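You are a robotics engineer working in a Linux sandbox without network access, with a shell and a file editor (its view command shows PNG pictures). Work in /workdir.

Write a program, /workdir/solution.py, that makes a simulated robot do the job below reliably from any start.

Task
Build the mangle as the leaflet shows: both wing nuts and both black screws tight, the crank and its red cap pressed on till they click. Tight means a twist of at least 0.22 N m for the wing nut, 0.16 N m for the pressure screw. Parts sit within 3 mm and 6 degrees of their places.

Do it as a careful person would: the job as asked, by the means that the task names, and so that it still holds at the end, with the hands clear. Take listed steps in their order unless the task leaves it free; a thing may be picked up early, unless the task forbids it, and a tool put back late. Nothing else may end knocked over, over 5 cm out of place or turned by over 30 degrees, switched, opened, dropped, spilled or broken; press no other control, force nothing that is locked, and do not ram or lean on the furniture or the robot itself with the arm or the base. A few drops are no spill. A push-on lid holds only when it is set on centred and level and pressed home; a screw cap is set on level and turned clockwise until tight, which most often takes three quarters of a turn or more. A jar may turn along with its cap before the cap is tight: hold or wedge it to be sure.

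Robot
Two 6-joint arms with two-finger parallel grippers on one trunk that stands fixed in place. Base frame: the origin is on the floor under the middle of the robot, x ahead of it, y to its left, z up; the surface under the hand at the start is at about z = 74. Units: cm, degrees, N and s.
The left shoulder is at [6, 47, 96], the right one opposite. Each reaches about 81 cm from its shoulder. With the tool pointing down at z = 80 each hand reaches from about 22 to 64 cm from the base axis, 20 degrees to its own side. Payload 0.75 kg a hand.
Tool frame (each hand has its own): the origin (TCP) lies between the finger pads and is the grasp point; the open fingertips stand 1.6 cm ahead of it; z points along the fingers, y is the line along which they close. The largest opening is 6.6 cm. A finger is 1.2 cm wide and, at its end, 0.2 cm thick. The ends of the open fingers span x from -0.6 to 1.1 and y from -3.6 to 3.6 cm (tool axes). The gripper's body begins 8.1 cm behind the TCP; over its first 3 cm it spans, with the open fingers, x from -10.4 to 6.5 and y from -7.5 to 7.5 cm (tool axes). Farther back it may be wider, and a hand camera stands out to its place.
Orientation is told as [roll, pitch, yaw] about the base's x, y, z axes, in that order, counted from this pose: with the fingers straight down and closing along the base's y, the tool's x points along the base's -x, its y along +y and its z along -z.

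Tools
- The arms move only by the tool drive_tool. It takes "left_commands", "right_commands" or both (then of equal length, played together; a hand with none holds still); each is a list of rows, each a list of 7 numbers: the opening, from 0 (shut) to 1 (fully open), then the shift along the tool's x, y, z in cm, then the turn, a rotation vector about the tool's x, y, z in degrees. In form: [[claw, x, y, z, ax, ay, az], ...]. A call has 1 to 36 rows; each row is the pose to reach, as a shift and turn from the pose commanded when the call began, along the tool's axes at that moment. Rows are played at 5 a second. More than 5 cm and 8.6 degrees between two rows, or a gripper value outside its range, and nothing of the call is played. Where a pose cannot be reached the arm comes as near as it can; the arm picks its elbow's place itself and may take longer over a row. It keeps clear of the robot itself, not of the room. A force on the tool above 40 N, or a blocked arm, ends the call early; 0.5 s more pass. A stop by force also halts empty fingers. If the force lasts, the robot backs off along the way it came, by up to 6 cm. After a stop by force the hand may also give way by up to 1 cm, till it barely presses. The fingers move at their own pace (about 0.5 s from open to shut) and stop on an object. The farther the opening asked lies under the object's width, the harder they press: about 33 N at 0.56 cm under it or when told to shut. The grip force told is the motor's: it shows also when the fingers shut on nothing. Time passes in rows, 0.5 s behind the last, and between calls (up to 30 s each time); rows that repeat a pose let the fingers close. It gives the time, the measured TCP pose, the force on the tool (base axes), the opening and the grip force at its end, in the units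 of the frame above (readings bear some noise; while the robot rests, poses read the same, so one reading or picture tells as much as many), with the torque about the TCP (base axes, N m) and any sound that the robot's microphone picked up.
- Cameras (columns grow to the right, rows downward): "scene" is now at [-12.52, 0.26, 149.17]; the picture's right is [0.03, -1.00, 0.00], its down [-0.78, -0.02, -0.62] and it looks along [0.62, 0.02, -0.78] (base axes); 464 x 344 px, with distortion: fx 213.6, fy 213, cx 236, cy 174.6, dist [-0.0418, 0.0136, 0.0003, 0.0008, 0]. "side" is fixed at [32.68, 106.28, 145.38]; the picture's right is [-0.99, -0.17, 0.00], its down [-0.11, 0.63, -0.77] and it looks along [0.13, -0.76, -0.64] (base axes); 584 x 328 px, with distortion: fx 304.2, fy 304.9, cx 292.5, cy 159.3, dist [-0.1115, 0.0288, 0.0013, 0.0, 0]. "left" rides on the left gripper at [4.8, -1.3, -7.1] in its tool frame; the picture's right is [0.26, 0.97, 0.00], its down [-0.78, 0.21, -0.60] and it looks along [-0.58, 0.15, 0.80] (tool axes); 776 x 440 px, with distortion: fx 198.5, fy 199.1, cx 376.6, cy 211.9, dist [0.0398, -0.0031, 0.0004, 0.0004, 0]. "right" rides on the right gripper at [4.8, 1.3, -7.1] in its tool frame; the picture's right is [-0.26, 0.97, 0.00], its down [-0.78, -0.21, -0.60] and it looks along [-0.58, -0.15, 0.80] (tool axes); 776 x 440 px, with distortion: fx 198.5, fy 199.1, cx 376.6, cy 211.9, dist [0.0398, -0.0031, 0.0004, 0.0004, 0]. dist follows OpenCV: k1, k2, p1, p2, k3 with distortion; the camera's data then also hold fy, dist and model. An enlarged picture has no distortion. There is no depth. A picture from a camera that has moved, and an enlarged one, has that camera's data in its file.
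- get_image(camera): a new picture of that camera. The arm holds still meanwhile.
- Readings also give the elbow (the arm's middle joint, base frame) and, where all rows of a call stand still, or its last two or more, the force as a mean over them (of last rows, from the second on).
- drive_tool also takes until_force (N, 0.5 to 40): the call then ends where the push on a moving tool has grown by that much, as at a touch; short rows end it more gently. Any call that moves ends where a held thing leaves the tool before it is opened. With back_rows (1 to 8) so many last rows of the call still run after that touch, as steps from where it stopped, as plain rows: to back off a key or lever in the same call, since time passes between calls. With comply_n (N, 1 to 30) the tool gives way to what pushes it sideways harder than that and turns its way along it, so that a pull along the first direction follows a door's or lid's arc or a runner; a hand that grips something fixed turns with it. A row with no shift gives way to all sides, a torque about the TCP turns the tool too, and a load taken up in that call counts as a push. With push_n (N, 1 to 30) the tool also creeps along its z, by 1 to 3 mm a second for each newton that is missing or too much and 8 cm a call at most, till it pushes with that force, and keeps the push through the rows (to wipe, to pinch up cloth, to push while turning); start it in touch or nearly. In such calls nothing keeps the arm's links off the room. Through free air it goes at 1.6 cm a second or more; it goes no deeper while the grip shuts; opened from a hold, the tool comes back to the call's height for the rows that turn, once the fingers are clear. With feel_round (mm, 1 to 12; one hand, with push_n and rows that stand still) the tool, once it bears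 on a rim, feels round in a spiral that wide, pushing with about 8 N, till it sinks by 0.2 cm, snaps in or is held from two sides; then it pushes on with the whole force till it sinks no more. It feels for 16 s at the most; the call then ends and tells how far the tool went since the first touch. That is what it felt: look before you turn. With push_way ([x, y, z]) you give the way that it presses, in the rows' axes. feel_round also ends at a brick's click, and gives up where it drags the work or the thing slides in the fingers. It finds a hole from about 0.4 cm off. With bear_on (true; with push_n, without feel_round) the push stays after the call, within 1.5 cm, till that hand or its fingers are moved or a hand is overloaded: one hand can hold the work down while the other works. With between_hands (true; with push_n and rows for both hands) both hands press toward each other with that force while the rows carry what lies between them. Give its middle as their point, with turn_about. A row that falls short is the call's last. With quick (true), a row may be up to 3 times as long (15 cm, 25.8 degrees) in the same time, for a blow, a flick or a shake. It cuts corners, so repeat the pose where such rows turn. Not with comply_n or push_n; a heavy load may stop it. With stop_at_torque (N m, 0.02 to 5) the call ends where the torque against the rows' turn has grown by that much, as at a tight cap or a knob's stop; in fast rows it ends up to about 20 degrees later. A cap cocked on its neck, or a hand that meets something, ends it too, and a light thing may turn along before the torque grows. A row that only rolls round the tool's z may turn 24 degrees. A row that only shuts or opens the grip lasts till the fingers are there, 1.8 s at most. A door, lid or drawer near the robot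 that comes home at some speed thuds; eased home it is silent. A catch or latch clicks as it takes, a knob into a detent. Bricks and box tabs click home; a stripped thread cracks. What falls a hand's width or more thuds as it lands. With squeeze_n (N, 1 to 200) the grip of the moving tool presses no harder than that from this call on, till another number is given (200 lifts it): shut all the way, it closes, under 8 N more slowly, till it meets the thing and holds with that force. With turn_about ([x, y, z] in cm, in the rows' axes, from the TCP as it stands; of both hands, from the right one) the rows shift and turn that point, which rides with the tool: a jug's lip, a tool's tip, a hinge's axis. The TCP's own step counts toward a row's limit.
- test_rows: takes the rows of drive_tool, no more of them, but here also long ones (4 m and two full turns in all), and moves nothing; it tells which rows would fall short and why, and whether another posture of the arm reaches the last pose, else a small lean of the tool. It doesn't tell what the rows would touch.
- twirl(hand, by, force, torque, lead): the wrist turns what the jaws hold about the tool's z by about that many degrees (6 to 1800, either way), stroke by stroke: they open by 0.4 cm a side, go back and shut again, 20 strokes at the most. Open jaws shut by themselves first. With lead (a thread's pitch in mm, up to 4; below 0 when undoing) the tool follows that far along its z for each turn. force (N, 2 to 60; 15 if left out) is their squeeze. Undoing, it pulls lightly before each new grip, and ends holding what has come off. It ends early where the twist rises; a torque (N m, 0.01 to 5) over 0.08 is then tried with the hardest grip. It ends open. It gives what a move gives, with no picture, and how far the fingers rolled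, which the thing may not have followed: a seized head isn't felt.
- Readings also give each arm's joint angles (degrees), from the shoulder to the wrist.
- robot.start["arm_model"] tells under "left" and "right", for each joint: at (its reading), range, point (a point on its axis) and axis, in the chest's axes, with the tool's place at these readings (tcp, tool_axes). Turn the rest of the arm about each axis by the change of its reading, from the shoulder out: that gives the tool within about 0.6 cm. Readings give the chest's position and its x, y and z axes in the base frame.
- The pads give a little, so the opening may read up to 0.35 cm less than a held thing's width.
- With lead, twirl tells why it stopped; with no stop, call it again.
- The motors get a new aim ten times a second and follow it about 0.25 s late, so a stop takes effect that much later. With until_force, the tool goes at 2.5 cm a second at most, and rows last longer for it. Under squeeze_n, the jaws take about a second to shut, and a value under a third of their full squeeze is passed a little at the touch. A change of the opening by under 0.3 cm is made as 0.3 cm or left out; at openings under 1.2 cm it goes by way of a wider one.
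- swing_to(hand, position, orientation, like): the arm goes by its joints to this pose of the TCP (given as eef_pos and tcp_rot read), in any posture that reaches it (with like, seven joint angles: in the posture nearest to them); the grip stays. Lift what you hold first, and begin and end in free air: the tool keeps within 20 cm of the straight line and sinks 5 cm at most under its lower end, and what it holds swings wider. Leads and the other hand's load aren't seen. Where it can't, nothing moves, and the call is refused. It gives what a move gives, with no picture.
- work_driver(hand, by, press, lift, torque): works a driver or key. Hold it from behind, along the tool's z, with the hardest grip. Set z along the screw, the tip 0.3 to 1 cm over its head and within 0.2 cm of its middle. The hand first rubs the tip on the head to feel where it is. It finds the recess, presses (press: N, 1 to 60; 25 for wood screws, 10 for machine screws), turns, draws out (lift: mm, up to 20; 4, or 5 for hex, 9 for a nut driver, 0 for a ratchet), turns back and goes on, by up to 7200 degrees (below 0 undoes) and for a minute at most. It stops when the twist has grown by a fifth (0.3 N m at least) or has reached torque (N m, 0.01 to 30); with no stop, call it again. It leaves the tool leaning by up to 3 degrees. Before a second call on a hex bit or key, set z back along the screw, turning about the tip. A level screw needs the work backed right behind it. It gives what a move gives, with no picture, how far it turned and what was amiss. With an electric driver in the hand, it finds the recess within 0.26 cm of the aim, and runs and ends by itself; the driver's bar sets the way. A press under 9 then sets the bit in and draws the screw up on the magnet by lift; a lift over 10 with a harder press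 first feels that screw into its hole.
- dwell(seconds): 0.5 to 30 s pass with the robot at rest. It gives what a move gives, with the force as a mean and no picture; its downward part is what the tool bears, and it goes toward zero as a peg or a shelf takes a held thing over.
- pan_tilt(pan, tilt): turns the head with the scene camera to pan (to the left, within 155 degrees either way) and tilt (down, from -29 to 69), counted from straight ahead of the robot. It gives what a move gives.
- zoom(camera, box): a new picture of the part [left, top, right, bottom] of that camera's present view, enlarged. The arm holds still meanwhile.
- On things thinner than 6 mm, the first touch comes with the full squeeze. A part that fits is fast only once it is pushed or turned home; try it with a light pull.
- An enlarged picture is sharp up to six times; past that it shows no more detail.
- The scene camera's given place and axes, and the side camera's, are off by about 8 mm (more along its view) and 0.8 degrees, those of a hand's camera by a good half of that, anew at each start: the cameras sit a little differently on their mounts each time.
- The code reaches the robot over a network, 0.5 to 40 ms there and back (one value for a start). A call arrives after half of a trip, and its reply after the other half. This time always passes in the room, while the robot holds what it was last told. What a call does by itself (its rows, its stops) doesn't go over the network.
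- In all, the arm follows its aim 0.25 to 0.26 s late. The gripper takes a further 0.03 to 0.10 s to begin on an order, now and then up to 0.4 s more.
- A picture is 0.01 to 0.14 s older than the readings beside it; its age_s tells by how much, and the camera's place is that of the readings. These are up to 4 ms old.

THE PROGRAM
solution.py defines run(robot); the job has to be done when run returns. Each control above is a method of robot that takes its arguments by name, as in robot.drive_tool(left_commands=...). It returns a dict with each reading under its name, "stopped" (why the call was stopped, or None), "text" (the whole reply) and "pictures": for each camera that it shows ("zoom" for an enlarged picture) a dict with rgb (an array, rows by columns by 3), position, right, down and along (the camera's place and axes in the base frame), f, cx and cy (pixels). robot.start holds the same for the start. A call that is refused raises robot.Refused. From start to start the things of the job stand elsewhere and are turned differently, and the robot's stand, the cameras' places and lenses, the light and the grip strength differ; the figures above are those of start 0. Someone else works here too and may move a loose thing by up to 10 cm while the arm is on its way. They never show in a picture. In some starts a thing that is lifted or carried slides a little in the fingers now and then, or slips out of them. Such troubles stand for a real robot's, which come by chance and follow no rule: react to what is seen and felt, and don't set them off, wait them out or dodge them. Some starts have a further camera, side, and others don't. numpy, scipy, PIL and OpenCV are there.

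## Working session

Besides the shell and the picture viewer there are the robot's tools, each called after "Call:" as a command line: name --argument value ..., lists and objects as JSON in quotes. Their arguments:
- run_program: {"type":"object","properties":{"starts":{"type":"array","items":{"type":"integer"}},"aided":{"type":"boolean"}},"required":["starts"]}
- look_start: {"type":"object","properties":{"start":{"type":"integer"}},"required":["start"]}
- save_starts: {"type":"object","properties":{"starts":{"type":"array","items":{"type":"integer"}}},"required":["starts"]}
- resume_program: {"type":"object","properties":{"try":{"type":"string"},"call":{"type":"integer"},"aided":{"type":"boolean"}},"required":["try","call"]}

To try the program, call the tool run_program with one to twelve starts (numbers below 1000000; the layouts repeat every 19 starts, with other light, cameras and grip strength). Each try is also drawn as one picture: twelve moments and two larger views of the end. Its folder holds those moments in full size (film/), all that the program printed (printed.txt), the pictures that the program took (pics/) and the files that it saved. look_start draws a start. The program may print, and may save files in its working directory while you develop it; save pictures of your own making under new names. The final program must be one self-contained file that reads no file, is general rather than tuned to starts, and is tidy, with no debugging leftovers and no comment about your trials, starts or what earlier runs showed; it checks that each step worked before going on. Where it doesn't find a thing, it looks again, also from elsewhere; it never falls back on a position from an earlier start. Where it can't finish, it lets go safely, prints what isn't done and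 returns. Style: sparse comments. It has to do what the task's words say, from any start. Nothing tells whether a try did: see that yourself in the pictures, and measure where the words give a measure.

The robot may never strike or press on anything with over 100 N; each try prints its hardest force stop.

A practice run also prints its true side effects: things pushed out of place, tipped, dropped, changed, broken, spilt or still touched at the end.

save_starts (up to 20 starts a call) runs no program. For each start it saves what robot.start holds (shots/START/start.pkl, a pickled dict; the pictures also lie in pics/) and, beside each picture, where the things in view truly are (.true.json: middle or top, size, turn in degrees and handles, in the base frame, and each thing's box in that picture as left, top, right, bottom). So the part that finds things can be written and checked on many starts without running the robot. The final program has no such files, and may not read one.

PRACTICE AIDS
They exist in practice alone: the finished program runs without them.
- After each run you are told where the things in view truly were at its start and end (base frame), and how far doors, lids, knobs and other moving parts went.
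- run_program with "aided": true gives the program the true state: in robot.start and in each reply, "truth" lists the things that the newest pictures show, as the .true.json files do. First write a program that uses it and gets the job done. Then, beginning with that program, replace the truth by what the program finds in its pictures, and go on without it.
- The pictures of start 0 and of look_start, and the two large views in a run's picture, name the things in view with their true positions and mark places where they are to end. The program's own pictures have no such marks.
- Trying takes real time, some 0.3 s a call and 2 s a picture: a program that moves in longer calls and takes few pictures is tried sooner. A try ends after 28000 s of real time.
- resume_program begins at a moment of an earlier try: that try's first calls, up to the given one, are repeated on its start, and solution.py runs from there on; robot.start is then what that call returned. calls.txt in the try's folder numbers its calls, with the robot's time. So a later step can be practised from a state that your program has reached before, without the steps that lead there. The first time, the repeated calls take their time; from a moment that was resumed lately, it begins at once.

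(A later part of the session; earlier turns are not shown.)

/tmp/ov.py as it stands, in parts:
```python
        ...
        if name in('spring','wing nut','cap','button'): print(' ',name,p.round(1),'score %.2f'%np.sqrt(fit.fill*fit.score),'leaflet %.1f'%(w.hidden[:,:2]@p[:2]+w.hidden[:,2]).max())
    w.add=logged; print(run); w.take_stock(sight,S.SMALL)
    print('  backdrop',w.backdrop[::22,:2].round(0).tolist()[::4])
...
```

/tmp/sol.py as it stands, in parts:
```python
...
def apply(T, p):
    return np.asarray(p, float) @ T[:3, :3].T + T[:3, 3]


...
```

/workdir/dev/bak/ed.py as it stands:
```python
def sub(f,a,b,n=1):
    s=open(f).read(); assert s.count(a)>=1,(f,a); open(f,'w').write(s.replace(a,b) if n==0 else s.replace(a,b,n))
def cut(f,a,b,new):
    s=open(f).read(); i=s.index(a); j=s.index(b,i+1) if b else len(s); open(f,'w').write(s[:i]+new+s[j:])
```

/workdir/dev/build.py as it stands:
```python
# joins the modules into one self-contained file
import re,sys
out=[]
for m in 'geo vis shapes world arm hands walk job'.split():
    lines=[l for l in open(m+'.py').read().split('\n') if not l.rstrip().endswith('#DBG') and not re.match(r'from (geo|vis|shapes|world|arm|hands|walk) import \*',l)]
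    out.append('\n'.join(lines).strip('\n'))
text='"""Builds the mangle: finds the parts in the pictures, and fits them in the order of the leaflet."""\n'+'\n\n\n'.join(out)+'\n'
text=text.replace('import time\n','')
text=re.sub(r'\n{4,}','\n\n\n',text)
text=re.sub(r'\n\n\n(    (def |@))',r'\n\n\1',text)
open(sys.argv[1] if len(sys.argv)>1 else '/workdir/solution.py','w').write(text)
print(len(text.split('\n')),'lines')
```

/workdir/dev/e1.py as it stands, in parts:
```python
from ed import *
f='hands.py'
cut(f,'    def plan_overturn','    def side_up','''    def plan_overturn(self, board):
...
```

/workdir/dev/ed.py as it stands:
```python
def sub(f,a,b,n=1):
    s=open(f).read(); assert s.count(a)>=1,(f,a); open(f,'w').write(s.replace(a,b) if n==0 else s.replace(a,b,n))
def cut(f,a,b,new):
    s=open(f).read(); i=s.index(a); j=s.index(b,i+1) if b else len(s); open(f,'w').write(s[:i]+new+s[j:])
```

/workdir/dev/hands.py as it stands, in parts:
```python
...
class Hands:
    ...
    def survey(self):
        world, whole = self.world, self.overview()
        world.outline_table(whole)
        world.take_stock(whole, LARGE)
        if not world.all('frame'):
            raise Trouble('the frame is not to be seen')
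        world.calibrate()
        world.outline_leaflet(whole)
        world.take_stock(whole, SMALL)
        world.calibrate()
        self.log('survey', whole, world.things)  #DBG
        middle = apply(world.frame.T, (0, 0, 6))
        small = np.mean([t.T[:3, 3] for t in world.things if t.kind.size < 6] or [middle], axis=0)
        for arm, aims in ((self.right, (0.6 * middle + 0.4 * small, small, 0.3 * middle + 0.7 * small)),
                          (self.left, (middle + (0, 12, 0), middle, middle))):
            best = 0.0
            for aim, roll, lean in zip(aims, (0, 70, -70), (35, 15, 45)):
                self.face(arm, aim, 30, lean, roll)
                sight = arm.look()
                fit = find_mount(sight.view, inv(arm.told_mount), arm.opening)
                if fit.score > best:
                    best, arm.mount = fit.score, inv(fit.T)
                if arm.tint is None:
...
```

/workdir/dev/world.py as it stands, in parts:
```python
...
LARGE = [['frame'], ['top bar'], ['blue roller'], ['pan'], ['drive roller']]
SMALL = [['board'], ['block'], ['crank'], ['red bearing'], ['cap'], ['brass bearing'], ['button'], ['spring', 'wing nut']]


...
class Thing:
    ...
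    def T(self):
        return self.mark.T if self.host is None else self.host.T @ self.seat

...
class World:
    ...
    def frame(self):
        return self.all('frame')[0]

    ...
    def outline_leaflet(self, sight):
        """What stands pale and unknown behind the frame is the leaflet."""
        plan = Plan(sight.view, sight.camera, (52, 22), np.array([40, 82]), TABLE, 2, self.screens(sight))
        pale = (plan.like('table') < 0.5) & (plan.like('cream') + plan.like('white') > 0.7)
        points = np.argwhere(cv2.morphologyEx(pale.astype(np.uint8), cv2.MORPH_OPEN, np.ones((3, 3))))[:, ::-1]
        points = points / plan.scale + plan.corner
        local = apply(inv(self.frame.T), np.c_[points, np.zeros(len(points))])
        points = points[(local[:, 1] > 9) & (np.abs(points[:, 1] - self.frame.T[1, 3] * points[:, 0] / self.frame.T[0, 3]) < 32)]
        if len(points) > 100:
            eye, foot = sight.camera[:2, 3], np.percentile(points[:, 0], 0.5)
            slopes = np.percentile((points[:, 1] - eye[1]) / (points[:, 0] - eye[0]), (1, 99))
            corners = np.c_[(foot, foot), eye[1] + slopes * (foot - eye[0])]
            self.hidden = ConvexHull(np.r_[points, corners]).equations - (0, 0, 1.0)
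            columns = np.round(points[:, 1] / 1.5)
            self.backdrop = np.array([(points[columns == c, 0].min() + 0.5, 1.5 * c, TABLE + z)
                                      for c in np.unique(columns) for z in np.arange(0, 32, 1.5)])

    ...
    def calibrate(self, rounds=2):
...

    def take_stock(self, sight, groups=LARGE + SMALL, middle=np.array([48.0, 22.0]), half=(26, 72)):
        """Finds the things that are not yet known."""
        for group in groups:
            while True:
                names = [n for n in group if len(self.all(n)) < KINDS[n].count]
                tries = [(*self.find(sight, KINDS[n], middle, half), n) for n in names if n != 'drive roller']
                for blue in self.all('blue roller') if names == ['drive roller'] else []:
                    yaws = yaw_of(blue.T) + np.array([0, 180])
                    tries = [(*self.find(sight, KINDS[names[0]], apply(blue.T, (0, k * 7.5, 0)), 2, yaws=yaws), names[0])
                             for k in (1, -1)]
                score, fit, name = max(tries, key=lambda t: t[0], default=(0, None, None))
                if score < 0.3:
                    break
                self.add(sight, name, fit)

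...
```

View /workdir/pics/a.png

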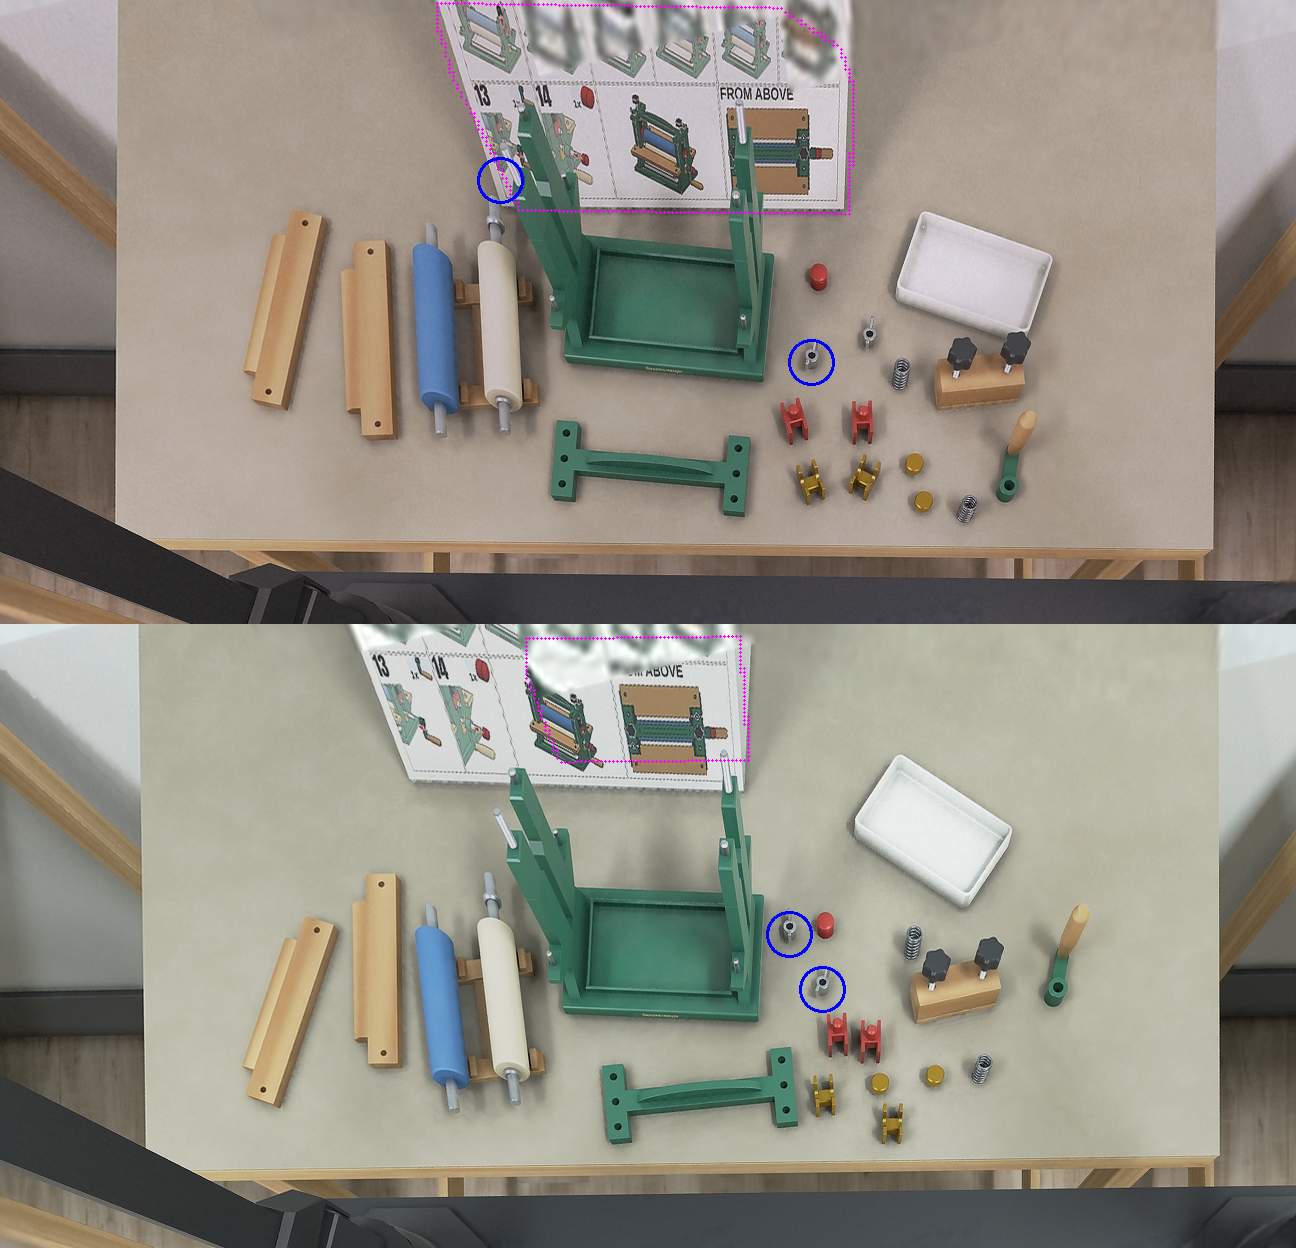

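```bash
cd /workdir/dev
PYTHONPATH=. python - <<'E'
from ed import *
sub('world.py',"ConvexHull(np.r_[points, corners]).equations - (0, 0, 1.0)","ConvexHull(np.r_[points, corners]).equations - (0, 0, 2.0)")
sub('hands.py','''        world.take_stock(whole, SMALL)
        world.calibrate()
''','''        world.take_stock(whole, SMALL)
        middle = apply(world.frame.T, (0, 0, 6))
        small = np.mean([t.T[:3, 3] for t in world.things if t.kind.size < 6] or [middle], axis=0)
        # Bare steel is easily mistaken for the leaflet's print, so it is first sought among the other small parts.
        world.take_stock(whole, STEEL, small[:2], 25)
        world.calibrate()
''')
sub('world.py',", ['button'], ['spring', 'wing nut']]\n",", ['button']]\nSTEEL = [['spring', 'wing nut']]\n")
sub('world.py',"groups=LARGE + SMALL,","groups=LARGE + SMALL + STEEL,")
E
grep -n "SMALL\|STEEL" *.py | grep -v "^bak" | cut -c1-150; sed -n 178,197p hands.py; head -12 hands.py
sed -i "s/w.take_stock(sight,S.SMALL)/w.take_stock(sight,S.SMALL); sm=np.mean([t.T[:3,3] for t in w.things if t.kind.size<6],axis=0); print('  mean',sm.round(0)); w.take_stock(sight,S.STEEL,sm[:2],25); print('  missing',[n for n in S.KINDS if len(w.all(n))!=S.KINDS[n].count])/" /tmp/ov.py
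python build.py /tmp/sol.py
export OMP_NUM_THREADS=1 OPENBLAS_NUM_THREADS=1
(python /tmp/ov.py /tmp/sol.py 085_start230 085_start232 079_start195 079_start201 > /tmp/o1.txt 2>&1 &  python /tmp/ov.py /tmp/sol.py 085_start231 085_start229 079_start197 079_start202 > /tmp/o2.txt 2>&1; wait); grep -v "backdrop\|button\|cap" /tmp/o1.txt /tmp/o2.txt -h
```

```text
hands.py:186:        world.take_stock(whole, SMALL)
hands.py:190:        world.take_stock(whole, STEEL, small[:2], 25)
t16.py:9:    W.outline_table(s); t1=time.time(); W.take_stock(s,LARGE); W.calibrate(); W.outline_leaflet(s); W.take_stock(s,SMALL); W.calibrate()
world.py:10:SMALL = [['board'], ['block'], ['crank'], ['red bearing'], ['cap'], ['brass bearing'], ['button']]
world.py:11:STEEL = [['spring', 'wing nut']]
world.py:378:    def take_stock(self, sight, groups=LARGE + SMALL + STEEL, middle=np.array([48.0, 22.0]), half=(26, 72)):
    def survey(self):
        world, whole = self.world, self.overview()
        world.outline_table(whole)
        world.take_stock(whole, LARGE)
        if not world.all('frame'):
            raise Trouble('the frame is not to be seen')
        world.calibrate()
        world.outline_leaflet(whole)
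        world.take_stock(whole, SMALL)
        middle = apply(world.frame.T, (0, 0, 6))
        small = np.mean([t.T[:3, 3] for t in world.things if t.kind.size < 6] or [middle], axis=0)
        # Bare steel is easily mistaken for the leaflet's print, so it is first sought among the other small parts.
        world.take_stock(whole, STEEL, small[:2], 25)
        world.calibrate()
        self.log('survey', whole, world.things)  #DBG
        middle = apply(world.frame.T, (0, 0, 6))
        small = np.mean([t.T[:3, 3] for t in world.things if t.kind.size < 6] or [middle], axis=0)
        for arm, aims in ((self.right, (0.6 * middle + 0.4 * small, small, 0.3 * middle + 0.7 * small)),
                          (self.left, (middle + (0, 12, 0), middle, middle))):
            best = 0.0
from arm import *

# ---------------------------------------------------------------- finding, taking and setting down

ROUND = [(0, 0, yaw) for yaw in range(0, 360, 20)]
ACROSS_X, ACROSS_Y = [(0, 0, 90), (0, 0, -90)], [(0, 0, 0), (0, 0, 180)]

# squeeze, height of the fingertips, and the places and bearings of the grasps
HOLDS = {
    'pan': (40, 0.6, [(0, y, yaw) for yaw in (0, 180) for y in (-4.85, 4.85)]),
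    'brass bearing': (20, 0.9, ACROSS_X),
    'red bearing': (20, 1.1, ACROSS_X),
3191 lines
085_start230
  mean [40. -9. 74.]
  spring [45.9 -9.1 74. ] score 0.81 leaflet 20.1
  spring [ 29.5 -17.1  74. ] score 0.77 leaflet 36.5
  wing nut [48.4  1.8 74. ] score 0.56 leaflet 17.6
  wing nut [51.1 -5.3 74. ] score 0.52 leaflet 14.9
  missing []
085_start232
  mean [41. -9. 74.]
  spring [45.5 -8.8 74. ] score 0.80 leaflet 23.5
  spring [ 41.  -14.3  74. ] score 0.76 leaflet 28.0
  wing nut [49.9 -1.  74. ] score 0.53 leaflet 19.1
  wing nut [57.3  4.7 74. ] score 0.50 leaflet 11.7
  missing []
079_start195
  mean [ 40. -19.  74.]
  spring [ 34.3 -20.5  74. ] score 0.82 leaflet 35.2
  spring [ 37.7 -13.5  74. ] score 0.79 leaflet 31.8
  wing nut [37.1 -3.6 74. ] score 0.56 leaflet 32.4
  wing nut [ 43.5 -10.9  74. ] score 0.49 leaflet 26.0
  missing []
079_start201
  mean [36.  3. 74.]
  spring [46.3 14.7 74. ] score 0.77 leaflet 18.8
  spring [34.7  8.7 74. ] score 0.76 leaflet 30.5
  wing nut [40.7 14.7 74. ] score 0.53 leaflet 24.4
  wing nut [42.3  9.7 74. ] score 0.49 leaflet 22.9
  missing []
085_start231
  mean [ 36. -16.  74.]
  spring [ 33.5 -18.1  74. ] score 0.78 leaflet 30.7
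  spring [ 29.  -16.9  74. ] score 0.77 leaflet 35.0
  wing nut [40.  -0.4 74. ] score 0.55 leaflet 22.0
  wing nut [40.5 -4.2 74. ] score 0.50 leaflet 21.6
  missing []
085_start229
  mean [42. -9. 74.]
  spring [52.6 -9.5 74. ] score 0.83 leaflet 23.4
  spring [ 37.1 -17.9  74. ] score 0.75 leaflet 38.9
  wing nut [55.2  5.8 74. ] score 0.53 leaflet 20.8
  wing nut [48.2  1.7 74. ] score 0.53 leaflet 27.8
  missing []
079_start197
  mean [ 41. -20.  74.]
  spring [ 40.7 -16.2  74. ] score 0.80 leaflet 31.3
  spring [ 30.3 -23.5  74. ] score 0.77 leaflet 41.7
  wing nut [ 40.6 -11.7  74. ] score 0.53 leaflet 31.4
  wing nut [ 50.9 -11.2  74. ] score 0.55 leaflet 21.1
  missing []
079_start202
  mean [ 40. -21.  74.]
  spring [ 50.6 -11.2  74. ] score 0.81 leaflet 19.1
  spring [ 39.4 -23.6  74. ] score 0.77 leaflet 30.4
  wing nut [ 52.9 -16.   74. ] score 0.54 leaflet 16.9
  wing nut [45.  -9.2 74. ] score 0.53 leaflet 24.6
  missing []
```

```bash
cd /workdir/dev
PYTHONPATH=. python - <<'E'
from ed import *
sub('hands.py','''        self.log('survey', whole, world.things)  #DBG
        middle = apply(world.frame.T, (0, 0, 6))
        small = np.mean([t.T[:3, 3] for t in world.things if t.kind.size < 6] or [middle], axis=0)
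''','''        self.log('survey', whole, world.things)  #DBG
''')
E
python build.py; cd /workdir; python -c "import solution"; rm -rf __pycache__; diff dev/bak/sol_085.py solution.py
```

```text
3189 lines
812c812,813
< SMALL = [['board'], ['block'], ['crank'], ['red bearing'], ['cap'], ['brass bearing'], ['button'], ['spring', 'wing nut']]
---
> SMALL = [['board'], ['block'], ['crank'], ['red bearing'], ['cap'], ['brass bearing'], ['button']]
> STEEL = [['spring', 'wing nut']]
997,998c998,1001
<             hull = ConvexHull(points)
<             self.hidden = hull.equations - (0, 0, 1.0)
---
>             eye, foot = sight.camera[:2, 3], np.percentile(points[:, 0], 0.5)
>             slopes = np.percentile((points[:, 1] - eye[1]) / (points[:, 0] - eye[0]), (1, 99))
>             corners = np.c_[(foot, foot), eye[1] + slopes * (foot - eye[0])]
>             self.hidden = ConvexHull(np.r_[points, corners]).equations - (0, 0, 2.0)
1175c1178
<     def take_stock(self, sight, groups=LARGE + SMALL, middle=np.array([48.0, 22.0]), half=(26, 72)):
---
>     def take_stock(self, sight, groups=LARGE + SMALL + STEEL, middle=np.array([48.0, 22.0]), half=(26, 72)):
1732d1734
<         world.calibrate()
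1734a1737,1739
>         # Bare steel is easily mistaken for the leaflet's print, so it is first sought among the other small parts.
>         world.take_stock(whole, STEEL, small[:2], 25)
>         world.calibrate()
2286a2292,2306
>     def restock(self, name):
>         """Looks for things of a kind that the survey missed, with the head and then with the hands; gives the new ones."""
>         world, known = self.world, len(self.world.all(name))
>         groups = [['block' if name == 'screw' else name]]
>         self.tell(f'Looking for the {name}.')
>         world.take_stock(self.overview(), groups)
>         for y, x in product((-20, 0, 20, 42, 64), (36, 54)):
>             if len(world.all(name)) > known:
>                 break
>             place = np.array([x, y, TABLE])
>             sight = self.glance(self.right if y < 10 else self.left, place, 14, 24, 15, 0)
>             if sight:
>                 world.take_stock(sight, groups, place[:2], 12)
>         return world.all(name)[known:]
> 
2585c2605
<         things = [t for t in self.world.all(name) if not t.within(self.world.frame)]
---
>         things = [t for t in self.world.all(name) if not t.within(self.world.frame)] or self.restock(name)
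```

Call:
run_program --starts '[233,234,249]'

```text
start 233: the program ran to its end; ended at 1940 s after 1350 calls; force stops 0; side effects: none; picture: runs/086_start233/film.png
truly, at the start (base frame, cm): mangle frame middle [57.1, 7.9, 83.8], turned -93.0 degrees; drip pan middle [60.8, -27.1, 75.0], turned -94.0 degrees; drive roller middle [51.7, 30.2, 76.8], turned -95.0 degrees; pressure roller middle [50.9, 37.9, 76.8], turned -95.0 degrees; top bar middle [33.2, 10.6, 75.3], turned -91.0 degrees; brass bearing middle [31.3, -7.6, 75.1], turned -102.0 degrees; sliding bearing middle [37.2, -8.2, 75.7], turned -83.0 degrees; coil spring middle [34.5, -21.0, 75.4], turned -115.0 degrees; spring button middle [30.3, -19.0, 74.7], turned -101.0 degrees; feed board middle [50.4, 47.1, 74.5], turned -2.0 degrees; brass bearing middle [43.3, -2.5, 75.1], turned -108.0 degrees; sliding bearing middle [32.5, -14.6, 75.7], turned -97.0 degrees; coil spring middle [37.9, -14.0, 75.4], turned -109.0 degrees; spring button middle [32.8, -30.1, 74.7], turned -71.0 degrees; feed board middle [52.2, 57.1, 74.5], turned 1.0 degrees; wing nut middle [37.2, -4.0, 75.0], turned 14.0 degrees
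truly, at the end (base frame, cm): mangle frame middle [39.9, 15.5, 83.8], turned -104.0 degrees; drip pan middle [39.8, 15.6, 76.6], turned -104.0 degrees; drive roller middle [39.5, 14.3, 80.4], turned 166.0 degrees; pressure roller middle [39.9, 15.5, 84.3], turned 166.0 degrees; top bar middle [39.8, 15.6, 91.9], turned -104.0 degrees; brass bearing middle [37.3, 5.4, 79.7], turned -104.0 degrees; sliding bearing middle [42.5, 25.8, 85.6], turned 76.0 degrees; coil spring middle [37.3, 5.4, 87.5], turned 2.0 degrees; spring button middle [42.5, 25.7, 89.0], turned 45.0 degrees; feed board middle [45.4, 14.1, 81.7], turned 76.0 degrees; brass bearing middle [42.4, 25.8, 79.7], turned -104.0 degrees; sliding bearing middle [37.3, 5.3, 85.6], turned 76.0 degrees; coil spring middle [42.5, 25.8, 87.5], turned -4.0 degrees; spring button middle [37.4, 5.3, 89.0], turned 17.0 degrees; feed board middle [34.4, 16.9, 81.7], turned -104.0 degrees; wing nut middle [39.5, 26.5, 92.8], turned -148.0 degrees
   61 s  Done: finding the parts.
   87 s  Done: making room.
  151 s  Done: drip pan.
  258 s  Done: bringing the frame within reach.
  273 s  The brass bearing has slipped from the fingers.
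  348 s  Done: brass bearings.
  422 s  Done: rollers.
  536 s  Done: red bearings.
  574 s  The spring has slipped from the fingers.
  653 s  Done: springs.
  720 s  The button has slipped from the fingers.
  798 s  Done: buttons.
  817 s  The top bar has slipped from the fingers.
  868 s  Done: top bar.
  886 s  The wing nut has slipped from the fingers.
 1213 s  Done: wing nuts.
 1460 s  Done: pressure screws.
 1544 s  Done: feed boards.
 1594 s  The crank has slipped from the fingers.
 1689 s  Done: crank.
 1733 s  Done: red cap.
 1932 s  Done: setting the springs upright.
The mangle is built.

start 234: the program ran to its end; ended at 1173 s after 880 calls; force stops 0; side effects: none; picture: runs/086_start234/film.png
truly, at the start (base frame, cm): mangle frame middle [56.8, 19.6, 83.8], turned -103.0 degrees; drip pan middle [64.0, -14.5, 75.0], turned -102.0 degrees; drive roller middle [53.5, 40.0, 76.8], turned -83.0 degrees; pressure roller middle [51.1, 47.3, 76.8], turned -83.0 degrees; top bar middle [37.1, 19.4, 75.3], turned -100.0 degrees; brass bearing middle [30.1, -0.6, 75.1], turned -89.0 degrees; sliding bearing middle [51.9, -4.5, 75.7], turned -87.0 degrees; coil spring middle [40.2, -6.5, 75.4], turned -69.0 degrees; spring button middle [36.2, -10.8, 74.7], turned -91.0 degrees; feed board middle [50.0, 56.1, 74.5], turned 0.0 degrees; brass bearing middle [33.3, -6.3, 75.1], turned -83.0 degrees; sliding bearing middle [39.3, 0.8, 75.7], turned -95.0 degrees; coil spring middle [37.3, -20.3, 75.4], turned -91.0 degrees; spring button middle [35.9, -16.1, 74.7], turned -124.0 degrees; feed board middle [57.9, 64.6, 74.5], turned 5.0 degrees; wing nut middle [46.8, 2.4, 75.0], turned 7.0 degrees
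truly, at the end (base frame, cm): mangle frame middle [37.9, 20.6, 83.8], turned -90.0 degrees; drip pan middle [37.8, 20.7, 76.6], turned -90.0 degrees; drive roller middle [37.9, 19.3, 80.4], turned -180.0 degrees; pressure roller middle [38.1, 20.6, 84.3], turned -180.0 degrees; top bar middle [37.8, 20.7, 91.9], turned -90.0 degrees; brass bearing middle [37.8, 31.1, 79.7], turned -90.0 degrees; sliding bearing middle [38.0, 10.1, 85.6], turned 90.0 degrees; coil spring middle [37.7, 31.2, 87.5], turned -29.0 degrees; spring button middle [37.5, 31.1, 89.0], turned -33.0 degrees; feed board middle [50.0, 56.1, 74.5], turned 0.0 degrees; brass bearing middle [37.9, 10.1, 79.7], turned -90.0 degrees; sliding bearing middle [37.8, 31.1, 85.6], turned -90.0 degrees; coil spring middle [37.8, 10.0, 87.5], turned -34.0 degrees; spring button middle [37.7, 10.0, 89.0], turned -64.0 degrees; feed board middle [57.9, 64.6, 74.5], turned 5.0 degrees; wing nut middle [34.7, 31.1, 92.8], turned -131.0 degrees
   62 s  Done: finding the parts.
   89 s  Done: making room.
  156 s  Done: drip pan.
  248 s  Done: bringing the frame within reach.
  310 s  Done: brass bearings.
  372 s  Done: rollers.
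  479 s  Done: red bearings.
  581 s  Done: springs.
  659 s  Done: buttons.
  699 s  Done: top bar.
 1034 s  Done: wing nuts.
 1086 s  The screw has slipped from the fingers.
 1086 s  The left hand backs off.
Stopped (Trouble('lost the screw')). Not done: pressure screws, feed boards, crank, red cap, setting the springs upright.

start 249: the program ran to its end; ended at 1709 s after 1143 calls; force stops 0; side effects: none; picture: runs/086_start249/film.png
truly, at the start (base frame, cm): mangle frame middle [54.2, 19.7, 83.8], turned -95.0 degrees; drip pan middle [58.3, -17.4, 75.0], turned -108.0 degrees; drive roller middle [51.4, 39.5, 76.8], turned -87.0 degrees; pressure roller middle [49.5, 47.0, 76.8], turned -87.0 degrees; top bar middle [34.8, 21.9, 75.3], turned -94.0 degrees; brass bearing middle [33.0, 2.3, 75.1], turned -70.0 degrees; sliding bearing middle [40.5, 4.4, 75.7], turned -73.0 degrees; coil spring middle [46.2, -8.6, 75.4], turned -117.0 degrees; spring button middle [35.5, -10.3, 74.7], turned -107.0 degrees; feed board middle [50.1, 56.7, 74.5], turned 3.0 degrees; brass bearing middle [33.7, -4.3, 75.1], turned -116.0 degrees; sliding bearing middle [40.4, -3.9, 75.7], turned -87.0 degrees; coil spring middle [29.9, -16.8, 75.4], turned -74.0 degrees; spring button middle [30.9, -11.5, 74.7], turned -112.0 degrees; feed board middle [54.0, 67.3, 74.5], turned -12.0 degrees; wing nut middle [48.6, 2.3, 75.0], turned -22.0 degrees
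truly, at the end (base frame, cm): mangle frame middle [42.8, 21.1, 83.8], turned -95.0 degrees; drip pan middle [42.7, 21.2, 76.6], turned -95.0 degrees; drive roller middle [42.7, 19.9, 80.4], turned 176.0 degrees; pressure roller middle [42.9, 21.3, 84.3], turned 176.0 degrees; top bar middle [42.8, 21.2, 91.9], turned -95.0 degrees; brass bearing middle [43.6, 31.7, 79.7], turned 85.0 degrees; sliding bearing middle [43.6, 31.6, 85.6], turned 86.0 degrees; coil spring middle [41.8, 10.7, 87.5], turned -58.0 degrees; spring button middle [41.8, 10.6, 89.0], turned -52.0 degrees; feed board middle [48.6, 20.7, 81.7], turned 85.0 degrees; brass bearing middle [41.9, 10.7, 79.7], turned -95.0 degrees; sliding bearing middle [42.0, 10.7, 85.6], turned 85.0 degrees; coil spring middle [43.7, 31.6, 87.5], turned -17.0 degrees; spring button middle [43.7, 31.6, 89.0], turned -58.0 degrees; feed board middle [37.2, 21.7, 81.7], turned -95.0 degrees; wing nut middle [40.6, 31.9, 92.8], turned 58.0 degrees
   63 s  Done: finding the parts.
   90 s  Done: making room.
  159 s  Done: drip pan.
  263 s  Done: bringing the frame within reach.
  332 s  Done: brass bearings.
  394 s  Done: rollers.
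  429 s  Looking for the red bearing.
  499 s  Done: red bearings.
  602 s  Done: springs.
  662 s  Done: buttons.
  703 s  Done: top bar.
 1020 s  Done: wing nuts.
 1173 s  Looking for the screw.
 1407 s  Done: pressure screws.
 1484 s  Done: feed boards.
 1573 s  Done: crank.
 1636 s  Done: red cap.
 1702 s  Done: setting the springs upright.
The mangle is built.
```

```bash
cd /workdir; wc -l solution.py; grep -c "DBG" solution.py; cp solution.py dev/bak/sol_086.py
```

```text
3188 solution.py
0
```

View /workdir/runs/086_start234/film.png

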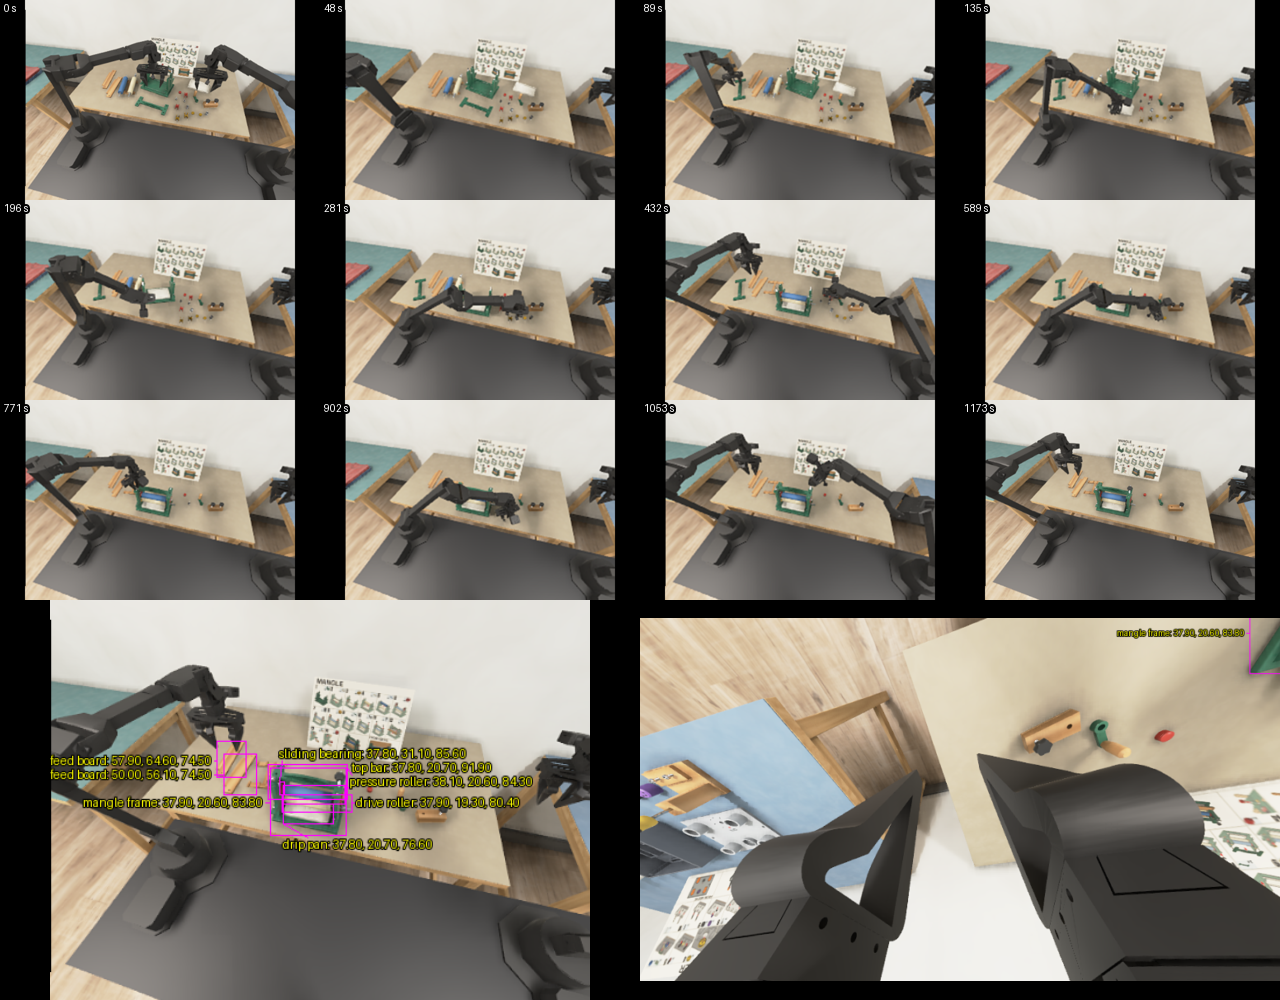

